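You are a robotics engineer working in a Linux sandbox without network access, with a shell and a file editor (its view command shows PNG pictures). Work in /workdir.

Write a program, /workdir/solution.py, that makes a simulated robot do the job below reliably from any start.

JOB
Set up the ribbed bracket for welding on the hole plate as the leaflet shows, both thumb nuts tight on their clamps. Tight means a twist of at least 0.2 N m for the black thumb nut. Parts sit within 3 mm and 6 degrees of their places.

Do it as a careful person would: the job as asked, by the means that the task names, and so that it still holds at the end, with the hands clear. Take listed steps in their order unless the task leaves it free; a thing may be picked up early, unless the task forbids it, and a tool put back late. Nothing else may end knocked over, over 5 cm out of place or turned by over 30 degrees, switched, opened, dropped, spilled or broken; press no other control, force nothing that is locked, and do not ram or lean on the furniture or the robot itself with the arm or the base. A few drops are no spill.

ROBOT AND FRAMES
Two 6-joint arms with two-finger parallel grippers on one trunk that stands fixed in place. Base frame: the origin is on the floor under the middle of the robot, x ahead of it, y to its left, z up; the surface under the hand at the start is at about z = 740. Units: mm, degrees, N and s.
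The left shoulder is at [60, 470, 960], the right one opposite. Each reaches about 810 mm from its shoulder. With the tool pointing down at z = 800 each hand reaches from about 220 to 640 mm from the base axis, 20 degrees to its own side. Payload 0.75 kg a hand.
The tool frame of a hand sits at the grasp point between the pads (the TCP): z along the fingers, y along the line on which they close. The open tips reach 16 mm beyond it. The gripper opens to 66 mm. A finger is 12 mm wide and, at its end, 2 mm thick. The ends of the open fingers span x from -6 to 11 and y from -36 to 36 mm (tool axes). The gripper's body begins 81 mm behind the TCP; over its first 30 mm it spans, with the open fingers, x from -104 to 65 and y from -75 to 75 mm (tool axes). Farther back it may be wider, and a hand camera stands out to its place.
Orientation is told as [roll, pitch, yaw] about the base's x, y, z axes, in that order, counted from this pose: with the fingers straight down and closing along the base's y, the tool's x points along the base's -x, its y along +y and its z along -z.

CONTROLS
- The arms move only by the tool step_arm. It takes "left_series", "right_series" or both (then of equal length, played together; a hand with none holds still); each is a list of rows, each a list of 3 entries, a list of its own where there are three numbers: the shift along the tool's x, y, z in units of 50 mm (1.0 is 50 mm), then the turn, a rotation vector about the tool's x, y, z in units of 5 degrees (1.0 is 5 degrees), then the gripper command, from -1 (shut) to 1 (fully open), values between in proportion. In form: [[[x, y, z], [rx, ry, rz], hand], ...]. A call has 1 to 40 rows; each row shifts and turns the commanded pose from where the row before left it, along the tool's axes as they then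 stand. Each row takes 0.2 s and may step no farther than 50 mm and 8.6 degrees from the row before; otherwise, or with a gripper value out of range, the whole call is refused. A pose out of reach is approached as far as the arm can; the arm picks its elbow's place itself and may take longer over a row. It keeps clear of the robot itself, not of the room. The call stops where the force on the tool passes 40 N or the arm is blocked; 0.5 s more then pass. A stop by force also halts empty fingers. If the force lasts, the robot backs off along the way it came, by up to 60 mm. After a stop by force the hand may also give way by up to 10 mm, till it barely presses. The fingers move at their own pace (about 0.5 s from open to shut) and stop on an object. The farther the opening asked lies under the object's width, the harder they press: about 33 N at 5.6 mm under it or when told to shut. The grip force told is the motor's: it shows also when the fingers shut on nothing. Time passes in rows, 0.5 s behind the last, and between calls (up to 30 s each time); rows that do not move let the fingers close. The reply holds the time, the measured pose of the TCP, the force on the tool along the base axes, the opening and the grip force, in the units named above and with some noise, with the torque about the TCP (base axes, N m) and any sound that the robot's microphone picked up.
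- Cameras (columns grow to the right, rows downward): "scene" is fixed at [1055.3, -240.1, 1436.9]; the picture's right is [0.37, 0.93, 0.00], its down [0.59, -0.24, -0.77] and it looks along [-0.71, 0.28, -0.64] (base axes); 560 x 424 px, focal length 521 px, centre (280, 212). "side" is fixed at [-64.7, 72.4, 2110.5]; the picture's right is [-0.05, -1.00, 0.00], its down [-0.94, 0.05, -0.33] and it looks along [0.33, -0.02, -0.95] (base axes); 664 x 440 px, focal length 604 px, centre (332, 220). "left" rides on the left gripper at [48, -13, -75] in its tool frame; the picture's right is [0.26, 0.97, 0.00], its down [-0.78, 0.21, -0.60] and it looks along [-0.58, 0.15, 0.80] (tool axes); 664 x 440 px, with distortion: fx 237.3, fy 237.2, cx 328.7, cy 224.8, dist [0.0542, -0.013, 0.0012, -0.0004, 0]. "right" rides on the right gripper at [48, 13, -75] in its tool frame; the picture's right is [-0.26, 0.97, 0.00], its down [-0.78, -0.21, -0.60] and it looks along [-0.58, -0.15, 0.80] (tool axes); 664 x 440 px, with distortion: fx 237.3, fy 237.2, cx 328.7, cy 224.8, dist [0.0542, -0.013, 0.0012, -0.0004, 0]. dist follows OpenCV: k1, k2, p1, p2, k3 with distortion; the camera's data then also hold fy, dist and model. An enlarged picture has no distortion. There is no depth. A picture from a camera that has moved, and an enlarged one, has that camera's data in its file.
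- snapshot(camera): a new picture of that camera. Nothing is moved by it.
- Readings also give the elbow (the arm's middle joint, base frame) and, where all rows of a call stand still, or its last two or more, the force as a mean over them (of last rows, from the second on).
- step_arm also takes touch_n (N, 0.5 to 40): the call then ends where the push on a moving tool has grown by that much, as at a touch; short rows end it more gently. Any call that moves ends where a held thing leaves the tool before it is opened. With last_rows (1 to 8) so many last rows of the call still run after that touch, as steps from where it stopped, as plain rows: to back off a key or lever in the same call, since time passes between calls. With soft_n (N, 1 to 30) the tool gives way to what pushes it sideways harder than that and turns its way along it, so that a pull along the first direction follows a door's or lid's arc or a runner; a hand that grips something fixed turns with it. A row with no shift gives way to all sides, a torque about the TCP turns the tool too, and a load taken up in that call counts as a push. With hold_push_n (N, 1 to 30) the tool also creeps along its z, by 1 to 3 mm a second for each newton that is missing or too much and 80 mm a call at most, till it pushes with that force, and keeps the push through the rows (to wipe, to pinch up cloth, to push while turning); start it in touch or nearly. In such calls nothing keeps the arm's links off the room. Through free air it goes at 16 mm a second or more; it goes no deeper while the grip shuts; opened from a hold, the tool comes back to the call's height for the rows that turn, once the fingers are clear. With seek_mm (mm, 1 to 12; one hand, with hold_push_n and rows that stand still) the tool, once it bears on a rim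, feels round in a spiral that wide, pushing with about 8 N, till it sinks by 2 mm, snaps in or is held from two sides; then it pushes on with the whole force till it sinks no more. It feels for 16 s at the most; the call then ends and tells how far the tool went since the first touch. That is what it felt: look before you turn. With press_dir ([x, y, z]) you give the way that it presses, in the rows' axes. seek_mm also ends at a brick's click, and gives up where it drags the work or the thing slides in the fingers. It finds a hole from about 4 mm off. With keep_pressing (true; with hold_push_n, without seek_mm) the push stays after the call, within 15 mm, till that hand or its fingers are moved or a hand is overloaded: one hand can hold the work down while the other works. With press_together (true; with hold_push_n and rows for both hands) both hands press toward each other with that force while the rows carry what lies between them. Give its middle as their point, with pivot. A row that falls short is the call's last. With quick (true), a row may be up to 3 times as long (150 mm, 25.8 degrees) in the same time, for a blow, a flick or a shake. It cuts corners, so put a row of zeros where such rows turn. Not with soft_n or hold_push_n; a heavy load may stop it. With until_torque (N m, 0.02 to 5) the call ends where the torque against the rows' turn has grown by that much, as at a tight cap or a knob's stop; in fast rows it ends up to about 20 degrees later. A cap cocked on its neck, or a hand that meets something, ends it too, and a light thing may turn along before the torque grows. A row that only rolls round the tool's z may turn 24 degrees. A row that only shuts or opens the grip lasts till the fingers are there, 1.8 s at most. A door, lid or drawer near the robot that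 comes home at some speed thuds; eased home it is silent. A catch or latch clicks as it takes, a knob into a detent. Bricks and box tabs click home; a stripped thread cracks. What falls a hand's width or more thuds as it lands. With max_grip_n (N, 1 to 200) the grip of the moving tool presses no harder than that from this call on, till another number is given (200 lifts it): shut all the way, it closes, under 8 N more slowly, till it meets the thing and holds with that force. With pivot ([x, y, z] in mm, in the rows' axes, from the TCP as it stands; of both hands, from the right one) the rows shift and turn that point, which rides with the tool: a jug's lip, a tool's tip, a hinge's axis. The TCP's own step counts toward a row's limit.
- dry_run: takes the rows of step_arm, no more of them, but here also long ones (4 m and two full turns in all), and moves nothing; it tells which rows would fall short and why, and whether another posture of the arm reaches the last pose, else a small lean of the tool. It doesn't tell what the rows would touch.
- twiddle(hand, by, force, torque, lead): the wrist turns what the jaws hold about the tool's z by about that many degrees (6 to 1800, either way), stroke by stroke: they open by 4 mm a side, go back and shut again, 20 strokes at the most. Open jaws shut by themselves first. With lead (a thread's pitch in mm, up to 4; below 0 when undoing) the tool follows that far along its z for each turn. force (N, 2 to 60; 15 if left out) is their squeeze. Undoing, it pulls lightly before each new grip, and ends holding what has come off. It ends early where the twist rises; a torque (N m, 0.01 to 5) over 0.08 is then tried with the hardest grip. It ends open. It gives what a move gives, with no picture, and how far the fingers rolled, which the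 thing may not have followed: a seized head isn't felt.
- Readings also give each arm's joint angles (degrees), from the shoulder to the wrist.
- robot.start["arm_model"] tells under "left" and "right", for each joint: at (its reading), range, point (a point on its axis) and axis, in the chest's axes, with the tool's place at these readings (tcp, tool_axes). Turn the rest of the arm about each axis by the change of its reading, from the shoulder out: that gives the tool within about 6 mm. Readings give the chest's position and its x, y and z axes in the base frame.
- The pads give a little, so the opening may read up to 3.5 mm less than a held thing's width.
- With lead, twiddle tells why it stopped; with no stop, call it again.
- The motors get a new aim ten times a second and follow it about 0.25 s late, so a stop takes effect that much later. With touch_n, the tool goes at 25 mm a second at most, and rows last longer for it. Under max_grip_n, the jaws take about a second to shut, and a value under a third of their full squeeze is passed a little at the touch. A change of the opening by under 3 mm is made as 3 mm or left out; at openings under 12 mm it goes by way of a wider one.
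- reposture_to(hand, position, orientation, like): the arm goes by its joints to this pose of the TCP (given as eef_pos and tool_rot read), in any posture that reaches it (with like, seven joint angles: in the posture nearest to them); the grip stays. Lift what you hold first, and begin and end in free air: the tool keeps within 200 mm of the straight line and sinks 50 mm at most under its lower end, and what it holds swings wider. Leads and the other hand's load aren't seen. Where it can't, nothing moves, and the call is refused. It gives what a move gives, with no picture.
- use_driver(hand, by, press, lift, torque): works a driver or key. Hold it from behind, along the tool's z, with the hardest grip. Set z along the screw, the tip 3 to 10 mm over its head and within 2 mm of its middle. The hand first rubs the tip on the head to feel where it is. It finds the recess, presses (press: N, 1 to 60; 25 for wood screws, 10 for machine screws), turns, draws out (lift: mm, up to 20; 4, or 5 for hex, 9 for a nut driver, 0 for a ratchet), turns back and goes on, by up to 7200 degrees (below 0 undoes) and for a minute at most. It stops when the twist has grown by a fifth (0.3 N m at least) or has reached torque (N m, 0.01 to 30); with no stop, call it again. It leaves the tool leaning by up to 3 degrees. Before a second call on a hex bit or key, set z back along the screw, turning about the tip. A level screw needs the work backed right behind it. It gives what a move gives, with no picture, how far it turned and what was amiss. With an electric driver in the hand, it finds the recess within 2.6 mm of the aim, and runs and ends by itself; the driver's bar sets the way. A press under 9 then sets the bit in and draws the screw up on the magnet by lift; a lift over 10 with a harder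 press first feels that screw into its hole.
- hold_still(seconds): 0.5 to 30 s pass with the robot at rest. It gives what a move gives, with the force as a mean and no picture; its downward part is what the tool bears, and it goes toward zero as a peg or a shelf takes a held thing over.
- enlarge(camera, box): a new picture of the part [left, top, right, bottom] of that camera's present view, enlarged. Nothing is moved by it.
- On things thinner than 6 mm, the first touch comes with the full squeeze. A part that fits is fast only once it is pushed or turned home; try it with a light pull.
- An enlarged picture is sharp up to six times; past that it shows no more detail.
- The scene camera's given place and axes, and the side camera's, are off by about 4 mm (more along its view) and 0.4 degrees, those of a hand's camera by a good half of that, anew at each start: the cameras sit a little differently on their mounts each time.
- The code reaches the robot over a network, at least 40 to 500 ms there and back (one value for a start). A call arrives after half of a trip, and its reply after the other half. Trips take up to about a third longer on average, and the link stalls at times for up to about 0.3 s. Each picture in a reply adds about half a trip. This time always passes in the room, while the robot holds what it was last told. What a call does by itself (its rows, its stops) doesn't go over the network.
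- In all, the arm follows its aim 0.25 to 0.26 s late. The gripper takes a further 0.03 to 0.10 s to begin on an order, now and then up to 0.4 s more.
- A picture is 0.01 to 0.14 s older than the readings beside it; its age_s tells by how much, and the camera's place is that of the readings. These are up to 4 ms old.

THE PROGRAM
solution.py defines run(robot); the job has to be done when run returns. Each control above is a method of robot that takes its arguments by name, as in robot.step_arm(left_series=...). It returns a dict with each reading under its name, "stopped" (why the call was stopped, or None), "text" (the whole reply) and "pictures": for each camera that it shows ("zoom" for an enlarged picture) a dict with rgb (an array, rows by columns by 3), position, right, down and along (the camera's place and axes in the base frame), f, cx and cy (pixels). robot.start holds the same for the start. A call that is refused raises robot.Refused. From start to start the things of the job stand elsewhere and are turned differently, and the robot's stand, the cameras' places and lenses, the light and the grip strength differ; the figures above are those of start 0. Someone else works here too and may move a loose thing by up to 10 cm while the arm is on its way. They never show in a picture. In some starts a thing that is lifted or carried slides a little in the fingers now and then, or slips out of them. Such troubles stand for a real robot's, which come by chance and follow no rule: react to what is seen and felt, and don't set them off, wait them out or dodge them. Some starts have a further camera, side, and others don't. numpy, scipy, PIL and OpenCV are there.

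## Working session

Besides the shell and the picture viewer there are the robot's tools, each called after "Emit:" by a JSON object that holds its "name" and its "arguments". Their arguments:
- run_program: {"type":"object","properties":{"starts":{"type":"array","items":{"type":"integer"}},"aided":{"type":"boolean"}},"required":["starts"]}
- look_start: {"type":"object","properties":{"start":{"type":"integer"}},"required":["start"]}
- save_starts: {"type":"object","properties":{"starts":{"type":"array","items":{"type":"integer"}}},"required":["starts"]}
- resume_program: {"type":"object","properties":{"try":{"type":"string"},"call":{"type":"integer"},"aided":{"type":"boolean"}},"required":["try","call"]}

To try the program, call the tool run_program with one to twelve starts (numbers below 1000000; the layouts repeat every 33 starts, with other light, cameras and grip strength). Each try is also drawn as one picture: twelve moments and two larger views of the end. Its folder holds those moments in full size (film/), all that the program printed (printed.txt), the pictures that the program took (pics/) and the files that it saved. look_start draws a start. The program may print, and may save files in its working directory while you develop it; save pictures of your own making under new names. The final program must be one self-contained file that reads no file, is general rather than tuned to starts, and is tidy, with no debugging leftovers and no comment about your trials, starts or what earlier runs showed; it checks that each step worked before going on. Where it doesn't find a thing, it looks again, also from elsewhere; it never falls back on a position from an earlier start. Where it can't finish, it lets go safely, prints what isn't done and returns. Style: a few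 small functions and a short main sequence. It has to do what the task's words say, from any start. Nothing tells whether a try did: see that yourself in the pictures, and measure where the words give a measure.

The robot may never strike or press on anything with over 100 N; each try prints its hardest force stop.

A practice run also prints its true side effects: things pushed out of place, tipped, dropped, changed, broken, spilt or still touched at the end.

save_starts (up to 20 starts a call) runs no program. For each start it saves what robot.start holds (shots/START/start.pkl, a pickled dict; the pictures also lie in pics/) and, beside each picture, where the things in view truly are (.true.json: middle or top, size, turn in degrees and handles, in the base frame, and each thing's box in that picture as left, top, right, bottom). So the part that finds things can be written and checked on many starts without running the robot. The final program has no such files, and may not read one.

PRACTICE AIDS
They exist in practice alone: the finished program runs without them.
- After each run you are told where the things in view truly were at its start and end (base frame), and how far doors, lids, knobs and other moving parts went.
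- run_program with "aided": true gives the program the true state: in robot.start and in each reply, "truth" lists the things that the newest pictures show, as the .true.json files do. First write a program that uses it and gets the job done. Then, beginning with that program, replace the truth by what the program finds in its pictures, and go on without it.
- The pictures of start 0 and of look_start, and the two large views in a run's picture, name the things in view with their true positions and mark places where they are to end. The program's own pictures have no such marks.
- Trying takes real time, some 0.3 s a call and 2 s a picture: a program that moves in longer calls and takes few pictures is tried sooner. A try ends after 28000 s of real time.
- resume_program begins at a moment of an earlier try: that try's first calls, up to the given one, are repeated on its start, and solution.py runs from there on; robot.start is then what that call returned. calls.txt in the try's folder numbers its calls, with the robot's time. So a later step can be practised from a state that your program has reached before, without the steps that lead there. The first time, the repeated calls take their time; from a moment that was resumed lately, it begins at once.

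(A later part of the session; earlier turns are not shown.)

```bash
cd /workdir; cat src/d_arm.py
```

```text
# ---------------------------------------------------------------- the arms

UPPER_ARM, FOREARM = 305.8, 300.0
AXES, LINKS = (2, 1, 1, 0, 1, 0), (0, 0, UPPER_ARM, FOREARM, 0, 0)
HAND = frame([[0, 0, 1], [0, 1, 0], [-1, 0, 0]], (199.8, 0, 0))
JOINT_LOW, JOINT_HIGH = np.array([-110, -150, 19, -135, 11, -162]), np.array([110, -9.5, 152, 135, 119, 162])
JOINT_EASE = np.array([10, 10, 40, 50, 22, 30])
PARKED = np.array([0.0, -100, 105, 0, 85, 0])
MASSES = [(1, 200, 0.8), (2, 170, 0.7), (5, 80, 0.8)]  # link, mm along it, kg
BALLS = np.array([(1, x, 0, 0, 55) for x in range(60, 310, 60)] + [(2, x, 0, 0, 42) for x in range(50, 301, 50)]
                 + [(6, 0, 0, -2, 37), (6, 0, 0, -150, 48), (6, -75, 0, -112, 46)]
                 + [(6, 0, y, z, 42) for y in (-36, 36) for z in (-48, -90)])  # link, place on it, radius
SAG = np.array([0, 0.15, 0.135, 0.9, 0.5, 0])  # degrees per N m of the arm's own weight
GIVE = np.array([1.3, 0.28, 0.15, 1.0, 1.0, 5.5])  # degrees per N m of load
FRICTION = np.array([0.14, 0.15, 0.33, 0.12, 0.13, 0.07])  # degrees by which a joint trails
FRICTION_RISE = np.array([0, 0.09, 0, 0, 0, 0])  # more of them per N m
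MODEL_DOUBT = np.r_[8, 8, 8, 0.15, 0.15, 0.6, [2.0] * 6, 0, 0.05, 0.08, 0.15, 0.15, 0, 2, 2, 2, 0.4, 0.4, 0.4]
LOCAL_DOUBT = np.r_[[0.4] * 3, [0.12] * 3]


def chain(q):
    """The frames of the six joints and of the tool, from the shoulder."""
    frames = [SAME]
    for axis, link, degrees in zip(AXES, LINKS, np.moveaxis(q, -1, 0)):
        frames.append(frames[-1] @ shift(link, 0, 0) @ turn(axis, degrees))
    return np.stack([*frames[1:], frames[-1] @ HAND], -3)


def joints_for(tool):
    """The inverse of chain; out of reach the elbow comes out straight."""
    wrist = tool @ inv(HAND)
    x, y, z = np.moveaxis(wrist[..., :3, 3], -1, 0)
    reach = np.sqrt(x * x + y * y + z * z).clip(10, UPPER_ARM + FOREARM - 0.01)
    lift = np.arctan2(z, np.hypot(x, y)) + np.arccos((UPPER_ARM ** 2 + reach ** 2 - FOREARM ** 2) / (2 * UPPER_ARM * reach))
    bend = np.arccos((reach ** 2 - UPPER_ARM ** 2 - FOREARM ** 2) / (2 * UPPER_ARM * FOREARM))
    waist = np.arctan2(y, x)
    m = turn(1, np.degrees(lift - bend)) @ turn(2, -np.degrees(waist)) @ wrist
    return np.degrees(np.stack([waist, -lift, bend, np.arctan2(m[..., 1, 0], -m[..., 2, 0]),
                                np.arccos(m[..., 0, 0].clip(-1, 1)), np.arctan2(m[..., 0, 1], m[..., 0, 2])], -1))


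def torques(q, load):
    """Gravity's torques on the joints in N m: of the arm's own weight, and of a load in kg at the tool."""
    frames = chain(q)
    levers = np.stack([np.cross(UP, frames[..., k, :3, axis]) for k, axis in enumerate(AXES)], -2) * -0.00981

    def weight_at(link, along):
        point = frames[..., link, :3, 3] + along * frames[..., link, :3, 0]
        return ((point[..., None, :] - frames[..., :6, :3, 3]) * levers).sum(-1) * (np.arange(6) <= link)
    return sum(kg * weight_at(link, along) for link, along, kg in MASSES), load * weight_at(6, 0)


def strain(q):
    """How awkward a posture is: 0 at ease, endless beyond the joints' useful range."""
    room = np.minimum(q - JOINT_LOW, JOINT_HIGH - q)
    return np.where((room < 0).any(-1), np.inf, 3 * (ramp(-room, -JOINT_EASE, 0) ** 2).sum(-1))


def within_range(q):
    """Postures cut back to the joints' range; an arm that is too straight keeps its aim."""
    missing = (JOINT_LOW[2] - 2 - q[..., 2:3]).clip(0)
    return (q + missing * [0, -0.5, 1, 0, -0.5, 0]).clip(JOINT_LOW - 2, JOINT_HIGH + 2)


def stairs(start, path, straight):
    """A path in pieces such that, where the elbow is straighter than given, it waits while the shoulder rises.

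    If it bent at the same time, the friction of the two joints would read as a blow on the tool.
    """
    steps = np.diff(path, axis=0, prepend=[start])
    hard, pieces = (steps[:, 1] < -0.01) & (steps[:, 2] > 0.01) & (path[:, 2] < straight), []
    for rows in np.split(np.arange(len(path)), np.flatnonzero(np.diff(hard)) + 1):
        piece, before = path[rows], path[rows[0]] - steps[rows[0]]
        if hard[rows[0]]:
            pieces.append(piece + np.outer(piece[:, 2] - before[2], [0, 0, -1, 0, np.cos(np.radians(before[3])), 0]))
            piece = paced(np.array([pieces[-1][-1], piece[-1]]), 20)
        pieces.append(piece)
    return pieces


def paced(path, pace):
    """A path of the joints cut into rows of at most pace mm, with a gentle start and stop."""
    tools = chain(path)[:, 6]
    steps = inv(tools[:-1]) @ tools[1:]
    rows = np.maximum(norm(steps[:, :3, 3], axis=1) / pace, norm(rotvec(steps[:, :3, :3]), axis=1) / 7.5)
    lengths = np.r_[0, np.cumsum(rows + 1e-9)]
    count = min(int(lengths[-1]) + 3, int(3 * lengths[-1]) + 1)
    speeds = np.minimum(np.minimum(np.arange(count), np.arange(count)[::-1]) + 1, 3)
    return np.stack([np.interp(np.cumsum(speeds) / speeds.sum() * lengths[-1], lengths, joint) for joint in path.T], 1)


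def between(start, end, shares):
    step = gap(start, end)
    return np.array([frame(rot(share * step[3:]) @ start[:3, :3], start[:3, 3] + share * step[:3]) for share in shares])


class Arm:
    """One arm: a model of where its tool truly is, and a controller that allows for its sag and friction."""

    def __init__(self, robot, name):
        self.robot, self.name, self.side = robot, name, 1 if name == "left" else -1
        self.shoulder = shift(60, 470 * self.side, 960)
        self.base = shift(-500, 0, -765)
        self.command = self.part = self.grasp = self.hold = self.first_hold = self.other = None
        self.errors, self.covariance = np.zeros(30), np.diag(np.r_[MODEL_DOUBT, LOCAL_DOUBT] ** 2)
        self.trim, self.opening, self.load = np.zeros(6), OPEN, 0.0
        self.read(robot.start)
        self.checked_at, self.in_step = self.q, False
        self.mount = self.told_mount = inv(self.reading) @ camera_pose(robot.start["pictures"][name])

    def call(self, control, **arguments):
        """Use one of the robot's controls and take both arms' readings from the reply."""
        try:
            reply = getattr(self.robot, control)(**arguments)
        except self.robot.Refused as refusal:
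            raise Mishap(f"the {self.name} arm refused a move: {refusal}")
        self.read(reply)
        self.other.read(reply)
        short = "out of reach" in reply["text"]
        if reply["stopped"] or short:
            self.command = self.shoulder @ chain(self.q - SAG * torques(self.q, 0)[0])[6]
            self.trim, self.in_step = np.zeros(6), False
        for arm in (self, self.other):
            if arm.part and arm.width < arm.grasp.width / 2 - 0.5:
                part = arm.forget_part()
                part.lose()
                raise Mishap(f"the {part.kind.name} slipped out of the fingers")
        if short:
            raise Mishap(f"the {self.name} arm cannot reach there")
        if reply["stopped"]:
            raise Halt(f"the {self.name} arm was stopped: {reply['stopped']}")

    def take_part(self, part, hold):
        self.part, self.hold, self.first_hold = part, hold, hold

    def forget_part(self):
        """Note that the held part is now on its own, where the hand has it."""
        part, self.part, self.load = self.part, None, 0.0
        part.pose = self.pose @ self.hold
        return part

    def read(self, reply):
        axes = Rotation.from_euler("xyz", reply[self.name + "_tool_rot"], degrees=True).as_matrix()
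        self.reading = frame(axes, reply[self.name + "_eef_pos"]) @ DOWN
        self.q = joints_for(inv(self.shoulder) @ self.reading)
        self.width, self.force = reply[self.name + "_gripper_width"], np.array(reply[self.name + "_contact_force"])
        self.twist = reply[self.name + "_torque"][2]

    def bends(self, q, errors):
        return errors[6:12] + errors[12:18] * sum(torques(q, self.load))

    def frames(self, q, errors=None):
        """Where the joints and the tool truly are at these readings."""
        errors = self.errors if errors is None else errors
        frames = motion(errors[:6]) @ self.base @ self.shoulder @ chain(q + self.bends(q, errors))
        frames[..., 6, :, :] = frames[..., 6, :, :] @ motion(errors[18:24] + errors[24:])
        return frames

    @property
    def pose(self):
        return self.frames(self.q)[6]

    def solve(self, tool):
        """The readings at which the tool truly has this pose."""
        errors = self.errors
        true = joints_for(inv(motion(errors[:6]) @ self.base @ self.shoulder) @ tool @ inv(motion(errors[18:24] + errors[24:])))
        q = true - self.bends(true - errors[6:12], errors)
        return np.where(true[..., 2:3] < 5, true, q)

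    def balls(self, q):
        """Centres and radii of balls that cover the arm and what it holds."""
        held = apply(self.hold, thinned(self.part.kind.shape.corners, 16)) if self.part else []
        balls = np.vstack([BALLS, *((6, *point, 12) for point in held)])
        frames = self.frames(q)[..., balls[:, 0].astype(int), :3, :]
        return (frames @ np.c_[balls[:, 1:4], np.ones(len(balls))][..., None])[..., 0], balls[:, 4]

    def blocks(self):
        """Sets of corners that cover the gripper and the forearm."""
        pose, cube = self.pose, 36 * np.array(list(itertools.product((-1, 1), repeat=3)))
        return ([apply(pose, corners + [0, side * self.width / 2, 0]) for corners, side in BLOCKS]
                + [centre + cube for centre in self.balls(self.q)[0][:11]])

    def picture(self, points):
        return picture_of(self.robot, self.name, self.pose @ self.mount, points)

    def find_fingertips(self):
        """Learn how the camera truly sits on the hand, from its own open fingertips."""
        tips = Fingertips()
        view = View(self.picture(apply(self.pose, tips.edges[:, :3] * 1.2)), self.told_mount)
        found = fit(view, [(tips, SAME)], self.told_mount[:3, 3], doubt(2.5, 0.25))
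        note("fingertips", self.name, found, view, [(tips, SAME)])  #D
        self.mount = inv(found.motion) @ self.told_mount
        return found.score > 0.6

    def sighting(self, errors, camera):
        """The step by which the world would seem moved, seen from the camera's pose, if the model had these errors."""
        return gap(SAME, camera @ inv(self.frames(self.q, errors)[6] @ self.mount))

    def sighting_rates(self, errors, camera):
        here = self.sighting(errors, camera)
        return np.array([self.sighting(errors + nudge, camera) - here for nudge in np.eye(30) * 0.01]).T / 0.01

    def register(self, view, bodies, others=(), least=0.4):
        """Fit the known bodies in the view; if they are there, correct the view's pose and the arm's model."""
        fade = np.r_[np.ones(24), [np.exp(-norm(self.q - self.checked_at) / 25)] * 6]
        start, covariance = self.errors * fade, self.covariance * np.outer(fade, fade)
        covariance[24:, 24:] += np.diag(LOCAL_DOUBT ** 2 * (1.1 - fade[24:] ** 2))
        rates = self.sighting_rates(start, view.pose)
        spread = 1.5 * np.linalg.cholesky(rates @ covariance @ rates.T)
        found = fit(view, bodies, np.zeros(3), spread, others)
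        note("register", self.name, found, view, bodies, others)  #D
        if found.score < least or found.count < 60:
            return False
        errors, noise = start, spread @ inv(found.weight) @ spread.T
        for _ in range(3):
            rates = self.sighting_rates(errors, view.pose)
            gain = covariance @ rates.T @ inv(rates @ covariance @ rates.T + noise)
            errors = start + gain @ (spread @ found.step - self.sighting(errors, view.pose) + rates @ (errors - start))
        self.errors, self.covariance, self.checked_at = errors, covariance - gain @ rates @ covariance, self.q
        view.pose = inv(found.motion) @ view.pose
        return True

    def reposture(self, q):
        """Go to a posture through free air; after that the commanded pose is known, unless the move was stopped."""
        self.command, self.trim, self.in_step = self.shoulder @ chain(self.neutral(q))[6], np.zeros(6), True
        angles = Rotation.from_matrix((self.command @ DOWN)[:3, :3]).as_euler("xyz", degrees=True)
        like = np.insert(q * [-self.side, 1, 1, -self.side, 1, -self.side] + [0, 78.8, 11.2, 0, 0, 0], 2, 0)
        with suppress(Halt):
            self.call("reposture_to", hand=self.name, position=self.command[:3, 3].tolist(), orientation=angles.tolist(), like=like.tolist())

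    def neutral(self, q, press=0.0):
        """The order that balances the arm at q, pressing down with so many newtons."""
        own, load = torques(q, self.load - press / 9.81)
        return q - SAG * own - GIVE * load

    def order(self, aims):
        """Send the arm through these joint orders, a row each."""
        rows, grip = [], float(2 * self.opening / OPEN - 1)
        for aim in self.shoulder @ chain(np.array(aims))[:, 6]:
            aim = motion(self.trim, aim[:3, 3]) @ aim
            step = gap(SAME, inv(self.command) @ aim)
            for pose in between(self.command, aim, np.linspace(0, 1, int(max(norm(step[:3]) / 49, norm(step[3:]) / 8.5)) + 2)[1:]):
                step, self.command = gap(SAME, inv(self.command) @ pose), pose
                rows.append([(step[:3] / 50).tolist(), (step[3:] / 5).tolist(), grip])
        for first in range(0, len(rows), 40):
            self.call("step_arm", **{self.name + "_series": rows[first:first + 40]})

    def stirred(self, path):
        """For each joint, how surely it has to move to follow a path."""
        return np.tanh((abs(path - self.q).max(0) / 0.1) ** 3)

    def lead(self, path, press=0.0):
        """Lead the joints along a path, ahead of them by their friction."""
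        ways = np.tanh(np.diff(path, axis=0, prepend=[self.q]) / 0.02)
        ways[-1] = np.tanh((path[-1] - (path[-4] if len(path) > 3 else self.q)) / 0.02)
        friction = FRICTION + FRICTION_RISE * abs(sum(torques(path, self.load)))
        aims = self.neutral(path, press) + friction * ways * self.stirred(path)
        self.order([*aims, aims[-1]])

    def learn(self, aim, stirred):
        """Trim later orders by a share of what the joints that moved through free air have missed their aim by."""
        miss = (aim - self.q).clip(-2, 2)
        step = (miss - (0.6 if self.in_step else 0.3) * miss.clip(-1, 1)) * stirred
        self.trim = self.trim + gap(*chain(np.array([self.q, self.q + step]))[:, 6])

    def follow(self, path, free=True):
        """Go along a path of the joints, more gently after a stop; in free air, learn from where they land."""
        before = self.q  #D
        stirred = self.stirred(path)
        for stops in range(4):
            try:
                for piece in stairs(self.q, path, 44 + 15 * stops):
                    self.lead(piece)
                break
            except Halt:
                if stops == 3:
                    raise
                path = paced(np.vstack([self.q, path[norm(path - self.q, axis=1).argmin():]]), 15 - 5 * stops)
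        trace(self, before, path, free)  #D
        if free:
            self.learn(path[-1], stirred)

    def line(self, start, end):
        return self.solve(between(start, end, np.linspace(0, 1, 12)))

    def move(self, tool, pace=30.0, free=True):
        """Move the tool in a straight line."""
        path = self.line(self.pose, tool)
        if abs(path - path.clip(JOINT_LOW, JOINT_HIGH)).max() > 6:
            raise Mishap(f"the {self.name} arm cannot reach there")
        self.follow(paced(path, pace), free)

    def settle(self, tool, points, sideways, upward, free=True):
        """Nudge the tool till the points on it are that near their places; tells the miss as a share of that."""
        for tries_left in (3, 2, 1, 0):
            misses = abs(apply(tool, points) - apply(self.pose, points))
            miss = max(norm(misses[:, :2], axis=1).max() / sideways, misses[:, 2].max() / upward)
            note("settle", self.name, tries_left, miss, gap(self.pose, tool))  #D
            if miss < 1 or not tries_left:
                return miss
            self.move(tool, 10, free)

    def relax(self):
        """Stay, with no more push on the joints than bears the arm and its load."""
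        self.order([self.neutral(self.q)])

    def grip(self, opening):
        """Set the opening, and wait till the fingers are there or have met something."""
        self.opening, before = opening, self.width
        for _ in range(3):
            with suppress(Halt):
                if abs(self.width - opening) > 2:
                    self.call("step_arm", **{self.name + "_series": [[[0, 0, 0], [0, 0, 0], float(2 * opening / OPEN - 1)]]})
                if abs(self.width - before) > 1:
                    return
```

```bash
cd /workdir; cat src/e_cell.py src/f_find.py
```

```text
# ---------------------------------------------------------------- the work cell: room, ways and viewpoints

SIGHT = unit(np.array([-0.3, 0, 1]))  # a ray of the hand's camera that passes well clear of the fingers
ATTITUDES = (turn(2, np.arange(0, 360, 15))[:, None, None] @ turn(1, np.arange(1, 82, 10))[:, None]
             @ turn(2, np.arange(0, 360, 30)) @ DOWN).reshape(-1, 4, 4)
ROBOT_STAND = [(0, 0, 368, 2000, 835), (60, 470, 270, 260, 870), (60, -470, 270, 260, 870)]  # base frame: x, y, sizes, top
BULGES = [np.array([0, -lift - 0.55 * pull, 0.5 * lift + pull, 0, 0.5 * lift - 0.45 * pull, 0])
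          for lift in (0, 10, 22) for pull in (0, 15, 40)]


class Relief:
    """The heights of all that stands on the table, on a grid of 1 mm; loose things may reach up to the floor anywhere."""
    LOW, SIZE, MARGINS = np.array([-460, -620]), np.array([800, 1240]), (0, 2, 4, 7, 12)

    def __init__(self, bodies, base, floor):
        heights = np.full(self.SIZE, TABLE, np.float32)
        stand = [(*apply(base, (x, y, 0))[:2], length, width, top + base[2, 3] - TABLE) for x, y, length, width, top in ROBOT_STAND]
        for x, y, length, width, height in FURNITURE + stand:
            (x0, x1), (y0, y1) = self.index(outline(length, width, 0, x, y)[[2, 0]])
            heights[x0:x1 + 1, y0:y1 + 1] = TABLE + height
        for shape, pose in bodies:
            points = apply(pose, shape.solid)
            np.maximum.at(heights, self.index(points), points[:, 2] + 0.2)
        self.levels = [cv2.morphologyEx(heights, cv2.MORPH_CLOSE, np.ones((3, 3)))]
        for grow in np.diff(self.MARGINS):
            self.levels.append(cv2.dilate(self.levels[-1], cv2.getStructuringElement(cv2.MORPH_ELLIPSE, (2 * grow + 1,) * 2)))
        self.wide = np.maximum(cv2.dilate(heights, np.ones((81, 81))), floor)

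    def index(self, points):
        return tuple(np.moveaxis((points[..., :2] - self.LOW + 0.5).clip(0, self.SIZE - 1).astype(int), -1, 0))

    def height(self, points, level=0):
        return self.levels[level][self.index(points)]

    def room(self, points):
        """How far each point is from the nearest thing, up to 12 mm; below zero inside one."""
        index, inner = self.index(points), (-np.inf, *self.MARGINS)
        return np.min([np.maximum(points[..., 2] - level[index], least + 0.9) for level, least in zip(self.levels, inner)], 0).clip(None, 12)

    def too_low(self, centres, radii):
        """By how much balls must rise to pass safely over everything."""
        return (self.wide[self.index(centres)] + radii + 3 - centres[..., 2]).max(-1).clip(0)


def into_leaflet(centres, radii=0.0):
    """How deep balls reach into the space where the leaflet may lean."""
    x, y, z = np.moveaxis(centres, -1, 0)
    return (np.min([(x - 160) * 0.866 - (z - TABLE) * 0.5, 300 - abs(y), 260 - z], 0) + radii).max(-1).clip(0)


class Cell:
    """The two arms and all that is known of the parts."""

    def __init__(self, robot):
        self.robot, self.arms = robot, [Arm(robot, "left"), Arm(robot, "right")]
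        self.arms[0].other, self.arms[1].other = self.arms[::-1]
        self.parts = [Part(kind) for kind, places in LEAFLET for _ in places]
        self.phantoms = {}

    def lying(self, *but):
        """The parts that are known to lie or stand somewhere."""
        return [part for part in self.parts if part.pose is not None and part not in (*but, *(arm.part for arm in self.arms))]

    def fixture(self, *but):
        return [(HOLE_PLATE, SAME)] + [part.body for part in self.lying(*but) if part.place is not None]

    def bodies(self, *but):
        return [(HOLE_PLATE, SAME)] + [part.body for part in self.lying(*but)]

    def relief(self, *but, also=()):
        floor = TABLE + max((part.kind.height for part in self.parts if part.place is None), default=0)
        return Relief([*self.bodies(*but), *also], motion(self.arms[0].errors[:6]) @ self.arms[0].base, floor)

    def too_near(self, arm, q):
        """By how much postures of an arm come too near the other arm."""
        (centres, radii), (others, other_radii) = arm.balls(q), arm.other.balls(arm.other.q)
        return (radii[:, None] + other_radii + 20 - norm(centres[..., None, :] - others, axis=-1)).max((-1, -2)).clip(0)

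    def way(self, arm, tool):
        """Paths up, across and down to a pose of the tool, no higher over things than need be."""
        relief, shares = self.relief(), np.linspace(0, 1, 41)[:, None]
        arcs = within_range(arm.q + shares * (arm.solve(tool) - arm.q) + np.sin(np.pi * shares) * np.array(BULGES)[:, None])
        balls = arm.balls(arcs)
        too_low = relief.too_low(*balls)
        best = np.argmin((too_low / 200 + into_leaflet(*balls) + self.too_near(arm, arcs)).sum(1) + norm(BULGES, axis=1))
        tools = arm.frames(arcs[best])[:, 6]
        along = np.r_[0, np.cumsum(norm(np.diff(tools[:, :3, 3], axis=0), axis=1))]
        tools[:, 2, 3] += (too_low[best] - 0.6 * abs(along - along[:, None])).max(1)
        return [within_range(path) for path in (arm.line(arm.pose, tools[0]), arm.solve(tools), arm.line(tools[-1], tool))]

    def rise(self, arm):
        """Lift a hand clear of everything, and make sure of its commanded pose."""
        rise = self.way(arm, arm.pose)[0]
        arm.follow(paced(rise, 15), free=False)
        if not arm.in_step:
            arm.reposture(rise[-1])

    def travel(self, arm, tool, polite=False):
        """Bring the tool to a pose; the other arm is parked first, unless this one is to be polite."""
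        if not polite:
            self.park(arm.other)
        if not arm.in_step:
            self.rise(arm)
        arm.follow(np.vstack([paced(path, 45 if arm.part is None else 30) for path in self.way(arm, tool)]))

    def park(self, arm):
        if abs(arm.q - PARKED).max() > 3:
            self.travel(arm, arm.frames(PARKED)[6], polite=True)

    def viewpoint(self, arm, target, distances, dislike):
        """A pose of the tool from which its camera sees the target, or None; dislike(rays, postures) ranks them."""
        tools, rays = np.repeat(ATTITUDES, len(distances), 0), np.repeat(ATTITUDES[:, :3, :3] @ SIGHT, len(distances), 0)
        further = np.tile(distances, len(ATTITUDES))
        tools[:, :3, 3] = target - tools[:, :3, :3] @ arm.mount[:3, 3] - further[:, None] * rays
        q = arm.solve(tools)
        cost = strain(q) + dislike(rays, q) + abs(further - distances[0]) / 60 + abs(q - arm.q).max(1) / 60
        best = np.argsort(cost)[:min(np.isfinite(cost).sum(), 600)]
        balls = arm.balls(q[best])
        clear = self.relief().too_low(*balls) + into_leaflet(balls[0], balls[1] + 15) + self.too_near(arm, q[best]) == 0
        return tools[best[clear][0]] if clear.any() else None

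    def look(self, arm, points):
        """A view of the points from where the hand is."""
        picture = arm.picture(points)
        return View(picture, arm.pose @ arm.mount, arm.blocks()[:len(FINGER_BLOCKS)] + arm.other.blocks())

    def go_and_look(self, arm, points, distances, dislike):
        self.park(arm.other)
        tool = self.viewpoint(arm, points.mean(0), distances, dislike)
        if tool is None:
            return None
        try:
            self.travel(arm, tool)
        except Mishap:
            self.rise(arm)
            return None
        return self.look(arm, points)


def looking_down(rays, q):
    return angle(rays, -UP) / 10


def looking_along(way, roll=None):
    return lambda rays, q: angle(rays, unit(np.array(way))) / 8 + (0 if roll is None else abs(q[:, 5] - roll) / 20)


# ---------------------------------------------------------------- finding the station and learning the arms

def station_views(cell, area):
    """Views in the base frame and how far off they may be: from the fixed cameras first, then from the hands."""
    for camera in ("scene", "side"):
        if camera in cell.robot.start["pictures"]:
            pose = camera_pose(cell.robot.start["pictures"][camera])
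            yield View(picture_of(cell.robot, camera, pose, area), pose), doubt(6, (0.5, 0.5, 3))
    for arm in cell.arms:
        view = cell.go_and_look(arm, apply(arm.base, area), (420, 480), looking_down)
        cell.park(arm)
        if view:
            view.pose = inv(arm.base) @ view.pose
            yield view, doubt(15, 3)


def find_station(cell):
    """Find the hole plate roughly, and so the station's frame."""
    spots = grid((380, -220), (660, 180), 8, 765)
    for view, spread in station_views(cell, np.c_[outline(420, 690, 0, 520, -20), [765] * 4]):
        guesses = [pose for _, pose in sweep(view, HOLE_PLATE, turn(2, np.arange(-12, 13, 4)), spots, 8)[:4]]
        found, guess = max(((fit(view, [(HOLE_PLATE, g)], g[:3, 3], spread), g) for g in guesses), key=lambda pair: pair[0].score)
        note("station", "", found, view, [(HOLE_PLATE, guess)])  #D
        if found.score > 0.42:
            pose = found.motion @ guess
            for arm in cell.arms:
                arm.base = inv(shift(*pose[:3, 3]) @ turn(2, rotvec(pose[:3, :3])[2]))
            return
    raise Mishap("the hole plate was not found")


def calibrate(cell, arm):
    """Learn the arm's errors by looking at the hole plate from several sides."""
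    side, seen = -arm.side, 0
    looks = [((0.2, 0.2 * side, -1), None, 300), ((0.3, 0.3 * side, -1), 80 * side, 240), ((0.4, side, -0.7), None, 330),
             ((1, 0.1 * side, -0.8), -70 * side, 260), ((0.1, 0.5 * side, -1), -150 * side, 230),
             ((0.5, 0.5 * side, -1), None, 200), ((0.3, 0, -1), None, 380), ((0, 0.6 * side, -1), None, 380)]
    for way, roll, distance in looks:
        distances = (distance, distance + 60, distance + 120) if seen else (360, 420)
        view = cell.go_and_look(arm, HOLE_PLATE.corners * (1.05 if seen else 1.3), distances, looking_along(way, roll))
        seen += bool(view and arm.register(view, cell.fixture()))
        if seen == 6:
            break
    if seen < 3:
        raise Mishap(f"the {arm.name} hand's camera does not make out the hole plate")


def wake_up(cell):
    for arm in cell.arms:
        arm.reposture(PARKED)
        arm.grip(OPEN)
        for waist in (10, 20, -10, 0):
            if arm.find_fingertips():
                break
            arm.reposture(PARKED + [waist * arm.side, 0, 0, 0, -waist, 0])
    find_station(cell)


def survey_views(cell, arm):
    """Views from above, till nearly all of the arm's half of the table has been seen twice."""
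    spots = grid(*TABLE_AREA, 20, TABLE + 10)
    spots = spots[(arm.side * spots[:, 1] > -20) & (into_leaflet(spots[:, None] - [70, 0, 0]) == 0)]
    nearness, owed = np.exp(-(norm(spots - spots[:, None], axis=2) / 80) ** 2), np.where(abs(spots[:, 1]) < 490, 2, 1)
    while (need := nearness @ owed.clip(0) ** 2).max() > 4:
        target = np.argmax(need * RANDOM.uniform(0.8, 1, len(spots)))
        view = cell.go_and_look(arm, np.c_[outline(240, 240), np.zeros(4)] + spots[target], (330, 400, 480), looking_down)
        owed -= nearness[target] > 0.6 if view is None else view.sees(spots[:, None] + 12 * np.c_[circle(2)[::10], np.zeros(4)]).all(1) | (nearness[target] > 0.9)
        if view:
            yield view


# ---------------------------------------------------------------- finding the parts

def has_tint(colours, tint):
    red, green, blue = np.moveaxis(np.log(colours + 8), -1, 0)
    warm, yellow = red - green, green - blue
    grey = warm + yellow < 0.2
    return {"brass": yellow - warm > np.where(green > 5.45, 0.11, 0.2), "copper": (warm > 0.3) | (green > 5.35) & (yellow > 0.06),
            "orange": warm > 0.32, "steel": grey & (green > 4.0), "black": grey & (green < 5.0)}[tint]


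def resting_doubt(kind, pose, sideways):
    """How far a part that was seen to rest in a pose may be from it."""
    upright = spins_freely(kind, pose) or kind.name in RACK_SLOTS and pose[2, 2] > 0.95
    turns = (0.6, 0.6, 0.01 if spins_freely(kind, pose) else 1.5) if upright else (4, 4, 1.5 * sideways)
    return doubt((sideways, sideways, 1.5 if upright else 1 + kind.shape.radius / 25), turns)


def usualness(pose):
    return 1 if pose[2, 2] > 0.9 else 0.87


def guesses(view, kind, relief, area, known):
    """The most likely poses of a kind of part in a view; given blocks around the known things, only those apart from them."""
    small = kind.shape.radius < 50
    spots = grid(*area, 3 if small else 6)
    heights = relief.height(spots, 1)
    spots[:, 2] = heights if small else np.maximum(heights - 4, TABLE + 6)
    spots, found = spots[view.sees(spots) & ((heights < TABLE + 12) | (not known))], []

    def around(centres, diameter):
        return centres[:, None] + np.c_[circle(diameter)[::5], np.zeros(8)]
    for rest in kind.rests:
        likely, middle = spots, apply(rest, kind.shape.middle)
        if usualness(rest) < 1:
            likely = likely[(relief.height(around(likely, 24)) > likely[:, 2:] - 3).all(1)]
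        likely = likely[has_tint(view.colours(around(likely + middle, 12 if small else 40)), kind.tint).sum(1) >= 5]
        if known and small:
            likely = likely[view.mask(known, 3)[view.index(view.pixels(likely + middle))] > 0]
        elif known:
            likely = likely[has_tint(view.colours(around(likely + middle, 110)), kind.tint).sum(1) <= 6]
        yaws = [0] if spins_freely(kind, rest) else np.arange(0, 360, 15) if small else np.arange(0, 180, 7.5)
        best = sweep(view, kind.shape, turn(2, yaws) @ rest, likely, 3 if small else 6)[:4]
        found += [(score * usualness(pose), pose, view) for score, pose in best]
    return found


def stands_out(view, kind, pose):
    """From 0 to 1: how well the part's colour fills its outline, and ends there."""
    inside, middle = apply(pose, thinned(kind.shape.solid, 80)), apply(pose, kind.shape.middle)
    rim = apply(pose, kind.shape.corners)
    rim = rim[cv2.convexHull(view.pixels(rim).astype(np.float32), returnPoints=False)[:, 0]]
    outward = unit(np.cross(np.cross(middle - view.pose[:3, 3], rim - middle), middle - view.pose[:3, 3]))
    filled, spilled = (has_tint(view.colours(p[view.sees(p)]), kind.tint).sum() / max(view.sees(p).sum(), 1) for p in (inside, rim + 4 * outward))
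    return min(filled / 0.8, 1) * (1 - 0.6 * spilled)


def judge(views, kind, pose, others):
    """How well the views that show a part confirm it in a pose, and that pose as they see it."""
    middle, body = apply(pose, kind.shape.middle), [(kind.shape, pose)]
    showing = [view for view in views if view.sees(apply(pose, thinned(kind.shape.solid, 80))).mean() > 0.55]
    fits = [fit(view, body, middle, doubt(2, 0.3), others) for view in showing]
    weights = [min(f.count, 150) for f in fits]
    if sum(weights) < 25:
        return 0, pose
    scores = [f.score * (0.4 + 0.6 * stands_out(view, kind, f.motion @ pose)) for f, view in zip(fits, showing)]
    return usualness(pose) * np.dot(scores, weights) / (sum(weights) + 12), fused(fits).motion @ pose


def ruled_out(cell, kind, pose):
    """Whether a pose is taken by something else, or has been looked at closely in vain."""
    inside = apply(pose, thinned(kind.shape.solid, 200))
    return (any(max(misfit(kind, pose, phantom)) < 9 for phantom in cell.phantoms.get(kind, []))
            or any((shape.distance(apply(inv(there), inside)) < 0).mean() > 0.15 for shape, there in cell.bodies()))


def shortlist(cell, kind, ranked):
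    """Of guesses in their order, the few poses that fit best; no spot gets more than three tries."""
    fits, tried = [], np.zeros((0, 3))
    for _, pose, view in ranked:
        middle = apply(pose, kind.shape.middle)
        if len(fits) < 18 and (norm(tried - middle, axis=1) < 12).sum() < 3 and not ruled_out(cell, kind, pose):
            found, tried = fit(view, [(kind.shape, pose)], middle, resting_doubt(kind, pose, 3.5)), np.vstack([tried, middle])
            fits.append((found.score * usualness(pose), found.motion @ pose))
    return [pose for score, pose in sorted(fits, key=lambda pair: -pair[0])[:7] if score > 0.3]


def identify(cell, kind, views, area, apart, hints=()):
    """Give the lost parts of a kind the poses at which the views show such parts; hints are poses worth a try."""
    lost = sorted((part for part in cell.parts if part.kind is kind and part.pose is None), key=lambda part: -part.failures)
    if not lost:
        return
    relief, anywhere = cell.relief(), not (kind.name in RACK_SLOTS and apart)
    known = [*FURNITURE_BLOCKS, LEAFLET_BLOCK, *(apply(pose, shape.corners) for shape, pose in cell.bodies())] * apart
    ranked = sorted((guess for view in views if anywhere for guess in guesses(view, kind, relief, area, known)), key=lambda guess: -guess[0])
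    options = [judge(views, kind, pose, cell.bodies()) for pose in (*RACK_SLOTS.get(kind.name, []), *hints)]
    for part in lost:
        options += [judge(views, kind, pose, cell.bodies()) for pose in shortlist(cell, kind, ranked)]
        options = sorted((option for option in options if not ruled_out(cell, kind, option[1])), key=lambda option: -option[0])
        for score, pose in options:  #D
            note("option", kind.name, score, apply(pose, kind.shape.middle), pose[:3, 2])  #D
        if not options or options[0][0] < (0.22 if not anywhere else 0.4 if apart else 0.28):
            return
        part.pose = options[0][1]
```

```bash
cd /workdir; cat src/g_plan.py
```

```text
# ---------------------------------------------------------------- planning grasps and routes

HOVER = 45.0
DETOUR = 6.0  # what it counts for to change hands, or to set a part down on the way
PROBES = np.array([turn(2, yaw) @ turn(1, pitch) @ DOWN @ shift(*[5 * np.sign(pitch), 0, 0] - TIP) for yaw in range(0, 360, 15)
                   for pitch in (-50, -40, -30, -20, 20, 30, 40, 50)])  # the shut fingertips' lowest edge at the origin


def tool_costs(arm, tools, openings, relief):
    """What speaks against each pose of the tool: a lean, awkward joints and, given a relief, little room."""
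    lean = angle(tools[..., :3, 2], -UP)
    costs = np.where(lean < 60, (lean / 35) ** 2, np.inf)
    good = np.isfinite(costs)
    costs[good] += (strain(arm.solve(tools[good])) + strain(arm.solve(shift(0, 0, HOVER) @ tools[good]))) / 2
    good = np.isfinite(costs)
    if relief and good.any():
        openings, tools = np.broadcast_to(openings, good.shape)[good], tools[good]
        room = np.concatenate([(relief.room(apply(tools[k:k + 100], gripper_skin(openings[k:k + 100]))) - SKIN_ROOM).min(1)
                               for k in range(0, len(tools), 100)])
        costs[good] += np.where(room > 0.3, 3 * ramp(-room, -4, 0) ** 2, np.inf) + into_leaflet(*arm.balls(arm.solve(tools))) / 15
    return costs


def grasp_costs(arm, kind, pose, grasps, relief=None, side=0):
    """For each grasp of a part in a pose, the least cost over the part's symmetries, and that pose of the tool.

    With a side, the whole gripper has to keep to that half of the part.
    """
    local, openings = kind.turns[:, None] @ [grasp.pose for grasp in grasps], [grasp.opening for grasp in grasps]
    costs = tool_costs(arm, pose @ local, openings, relief)
    if side:
        costs[(side * apply(local, HULL)[..., 0]).min(-1) < 2.5] = np.inf
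    if kind is NUT and pose[2, 3] > 10:
        costs = np.max([np.roll(costs, -k, 0) for k in range(-4, 1)], 0)
    best = costs.argmin(0), np.arange(len(grasps))
    return costs[best], pose @ local[best]


def pick_cost(cell, kind, pose, relief):
    """What speaks against taking a part from a pose, for the better arm."""
    return min((grasp_costs(arm, kind, pose, kind.grasps, relief)[0] + kind.costs).min() for arm in cell.arms)


def finish_costs(cell, arm, part, place, grasps):
    """The costs and the poses of the tool for letting a part go in its place."""
    relief = cell.relief(part, also=[(part.kind.shape, place)])
    costs, tools = grasp_costs(arm, part.kind, shift(0, 0, part.kind.drop) @ place, grasps, relief)
    return costs, shift(0, 0, -part.kind.drop) @ tools


def built_before(kind):
    """The bodies that stand on the hole plate by the time a kind of part is due."""
    return [(earlier.shape, place) for earlier, places in itertools.takewhile(lambda step: step[0] is not kind, LEAFLET) for place in places]


def hemmed_in(cell, part):
    """Whether what is built before a part is due would make it hard to take from where it lies."""
    now, later = (pick_cost(cell, part.kind, part.pose, cell.relief(also=also)) for also in ([], built_before(part.kind)))
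    return later > 5 and later >= now + 2


def meeting_poses(arm, kind):
    """Poses low over the table in which a large part can pass from the arm to the other one."""
    middle = apply(arm.base, np.zeros(3))[1]
    return [shift(x, middle + y, 50) @ turn(2, yaw - 90 * arm.side) for x in (-170, -140, -110) for y in (-50, 0, 50)
            for yaw in range(-40, 41, 20) if kind.shape.radius > 35]


def resting_poses(cell, part, arm):
    """Poses on free spots of the table in front of the robot."""
    kind, relief, spots = part.kind, cell.relief(part), apply(arm.base, grid((270, -200), (560, 201), 12))
    spots[:, 2] = TABLE
    for rest in kind.rests:
        for yaw in [0] if spins_freely(kind, rest) else range(0, 360, 45):
            attitude = turn(2, yaw) @ rest
            corners = apply(attitude, thinned(kind.shape.solid, 60))
            covered = spots[:, None] + np.vstack([corners, corners + 12 * unit(corners)])
            free = spots[((relief.height(covered, -1) <= TABLE) & (covered[..., 0] > TABLE_AREA[0, 0] + 25)).all(1)]
            for ideal in apply(arm.base, [(360, 0, 740), (400, 120, 740), (400, -120, 740)]) if len(free) else ():
                yield shift(*free[norm(free - ideal, axis=1).argmin()]) @ attitude


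class Leg:
    """A planned move of a part by one arm with one grasp, as far as the pose `end` of the tool."""

    def __init__(self, cost, arm=None, grasp=None, end=None, then=None):
        self.cost, self.arm, self.grasp, self.end, self.then = cost, arm, grasp, end, then


def detour(cell, part, arm, grasps, so_far, finishes, aloft, pose, relief):
    """The best way on by a stopover, aloft or on the table, for an arm that holds a part in one of the grasps."""
    kind = part.kind
    costs, tools = grasp_costs(arm, kind, pose, grasps, relief, -aloft)
    best, onward = np.argmin(so_far + costs), np.inf
    for taker in [arm.other] if aloft else cell.arms:
        useful = np.flatnonzero(np.isfinite(finishes[taker]))
        if len(useful) and np.isfinite(so_far + costs).any():
            takes, _ = grasp_costs(taker, kind, pose, [kind.grasps[k] for k in useful], relief, aloft)
            onward = min(onward, (takes + finishes[taker][useful]).min())
    rolls = 0 if aloft or np.allclose(pose[2, :3], kind.rests[0][2, :3]) and kind not in (WEB, RIB) else DETOUR
    return Leg(DETOUR + rolls + so_far[best] + costs[best] + onward, arm, grasps[best], tools[best], "hand over" if aloft else "set down")


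def best_detour(cell, part, place, options, to_beat):
    """The best move to a stopover on the way to the place; with no place, to where the part is easy to take again."""
    kind, best = part.kind, to_beat
    finishes = {arm: kind.costs + (0 if place is None else finish_costs(cell, arm, part, place, kind.grasps)[0]) for arm in cell.arms}
    trials = [(*option, finishes, False, pose) for option in options for pose in resting_poses(cell, part, option[0])]
    trials += [(*option, finishes, True, pose) for option in options for pose in meeting_poses(option[0], kind) if place is not None]
    bounds = np.array([detour(cell, part, *trial, None).cost for trial in trials])
    for k in np.argsort(bounds)[:25]:
        if bounds[k] + 1 < best.cost:
            leg = detour(cell, part, *trials[k], cell.relief(part, also=[(kind.shape, trials[k][-1]), *built_before(kind)]))
            best = min(best, leg, key=lambda leg: leg.cost)
    return best


def best_leg(cell, part, place, options):
    """The best next move, out of options (arm, grasps, their costs so far): to the part's place or to a stopover."""
    best = Leg(np.inf)
    for arm, grasps, so_far in options if place is not None else ():
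        costs, tools = finish_costs(cell, arm, part, place, grasps)
        k = np.argmin(so_far + costs)
        best = min(best, Leg(so_far[k] + costs[k], arm, grasps[k], tools[k], "fit"), key=lambda leg: leg.cost)
    if best.cost > DETOUR + 4 and not engaged(part, place):
        best = best_detour(cell, part, place, options, best)
    return best if best.arm or place is None else best_leg(cell, part, None, options)


def plan_carry(cell, arm, place):
    """The next leg for the part that an arm holds."""
    return best_leg(cell, arm.part, place, [(arm, [arm.grasp.slipped(inv(arm.hold))], np.zeros(1))])


def plan_pick(cell, part, place, arms, side=0):
    """The first leg for a part that one of the arms has yet to take, and the pose of the tool that takes it."""
    kind, relief, options, tools = part.kind, cell.relief(part, also=[part.body]), [], {}
    for arm in arms:
        costs, poses = grasp_costs(arm, kind, part.pose, kind.grasps, relief, side)
        costs += kind.costs + part.failures * RANDOM.random(len(costs))
        useful = np.flatnonzero(np.isfinite(costs))
        tools.update({(arm, kind.grasps[k]): poses[k] for k in useful})
        if len(useful):
            options.append((arm, [kind.grasps[k] for k in useful], costs[useful]))
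    leg = best_leg(cell, part, place, options) if options else Leg(np.inf)
    return leg, tools.get((leg.arm, leg.grasp))


def towed(kind, pose, hole, pull):
    """Where a part ends up when it is pulled along by a hole: its other end trails."""
    lever = 1.7 * (hole - apply(pose, kind.shape.middle)) * [1, 1, 0]
    skew = np.arctan2(np.cross(lever, pull)[2], lever @ pull)
    swing = np.degrees(skew - 2 * np.arctan(np.tan(skew / 2) * np.exp(-norm(pull) / norm(lever)))) if norm(lever) > 30 else 0
    return motion(np.r_[pull, 0, 0, swing], hole) @ pose


def slide_cost(kind, poses, relief):
    """What speaks against sliding a part through the poses: things in its way, or coming off what bears it."""
    points = apply(np.array(poses), thinned(kind.shape.solid, 400))
    blocked, borne = (relief.height(points, 2) > points[..., 2] + 3).sum(1), (relief.height(points) > points[..., 2] - 3).sum(1)
    leaflet = into_leaflet(points)
    return np.inf if blocked.max() > blocked[0] or leaflet.max() > leaflet[0] else 5 * max(1 - borne.min() / max(borne[0], 1), 0)


def tows_from(cell, kind, pose, relief):
    """Ways to pull a part on from a pose: the cost, where it ends up, and (arm, pose of the tool, hole, pull)."""
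    for hole, way, length in itertools.product(apply(pose, kind.holes), circle(2)[::2], (15, 30, 50, 85)):
        pulls = np.outer(np.linspace(0, length, 6), [*way, 0])
        poses = [towed(kind, pose, hole, pull) for pull in pulls]
        cost = slide_cost(kind, poses, relief) + length / 50
        if np.isfinite(cost):
            tools = np.array([shift(*hole + pull) @ PROBES for pull in pulls[[0, -1]]])
            costs = np.array([tool_costs(arm, tools, 0, relief).max(0) for arm in cell.arms])
            arm, probe = np.unravel_index(costs.argmin(), costs.shape)
            if np.isfinite(costs.min()):
                yield cost + costs.min() / 2, poses[-1], (cell.arms[arm], tools[0, probe], hole, pulls[-1])


def plan_tow(cell, part):
    """If a part is very hard to take, the first of up to three pulls that get it to a better spot."""
    kind, relief, chains, plan = part.kind, cell.relief(part), [(0, part.pose, None)], None
    to_beat = pick_cost(cell, kind, part.pose, cell.relief()) + min(part.failures, 3) - DETOUR
    for pulls in range(3):
        if to_beat < 5 + 3 * pulls or part.pose[2, 2] < 0.9:
            break
        chains = [(so_far + 1 + cost + part.failures * RANDOM.random(), end, first or tow)
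                  for so_far, pose, first in chains for cost, end, tow in tows_from(cell, kind, pose, relief)]
        for so_far, end, first in chains:
            if so_far < to_beat and (total := so_far + pick_cost(cell, kind, end, relief)) < to_beat:
                to_beat, plan = total, first
        chains = [chains[k] for k in RANDOM.permutation(len(chains))[:20]]
    return plan
```

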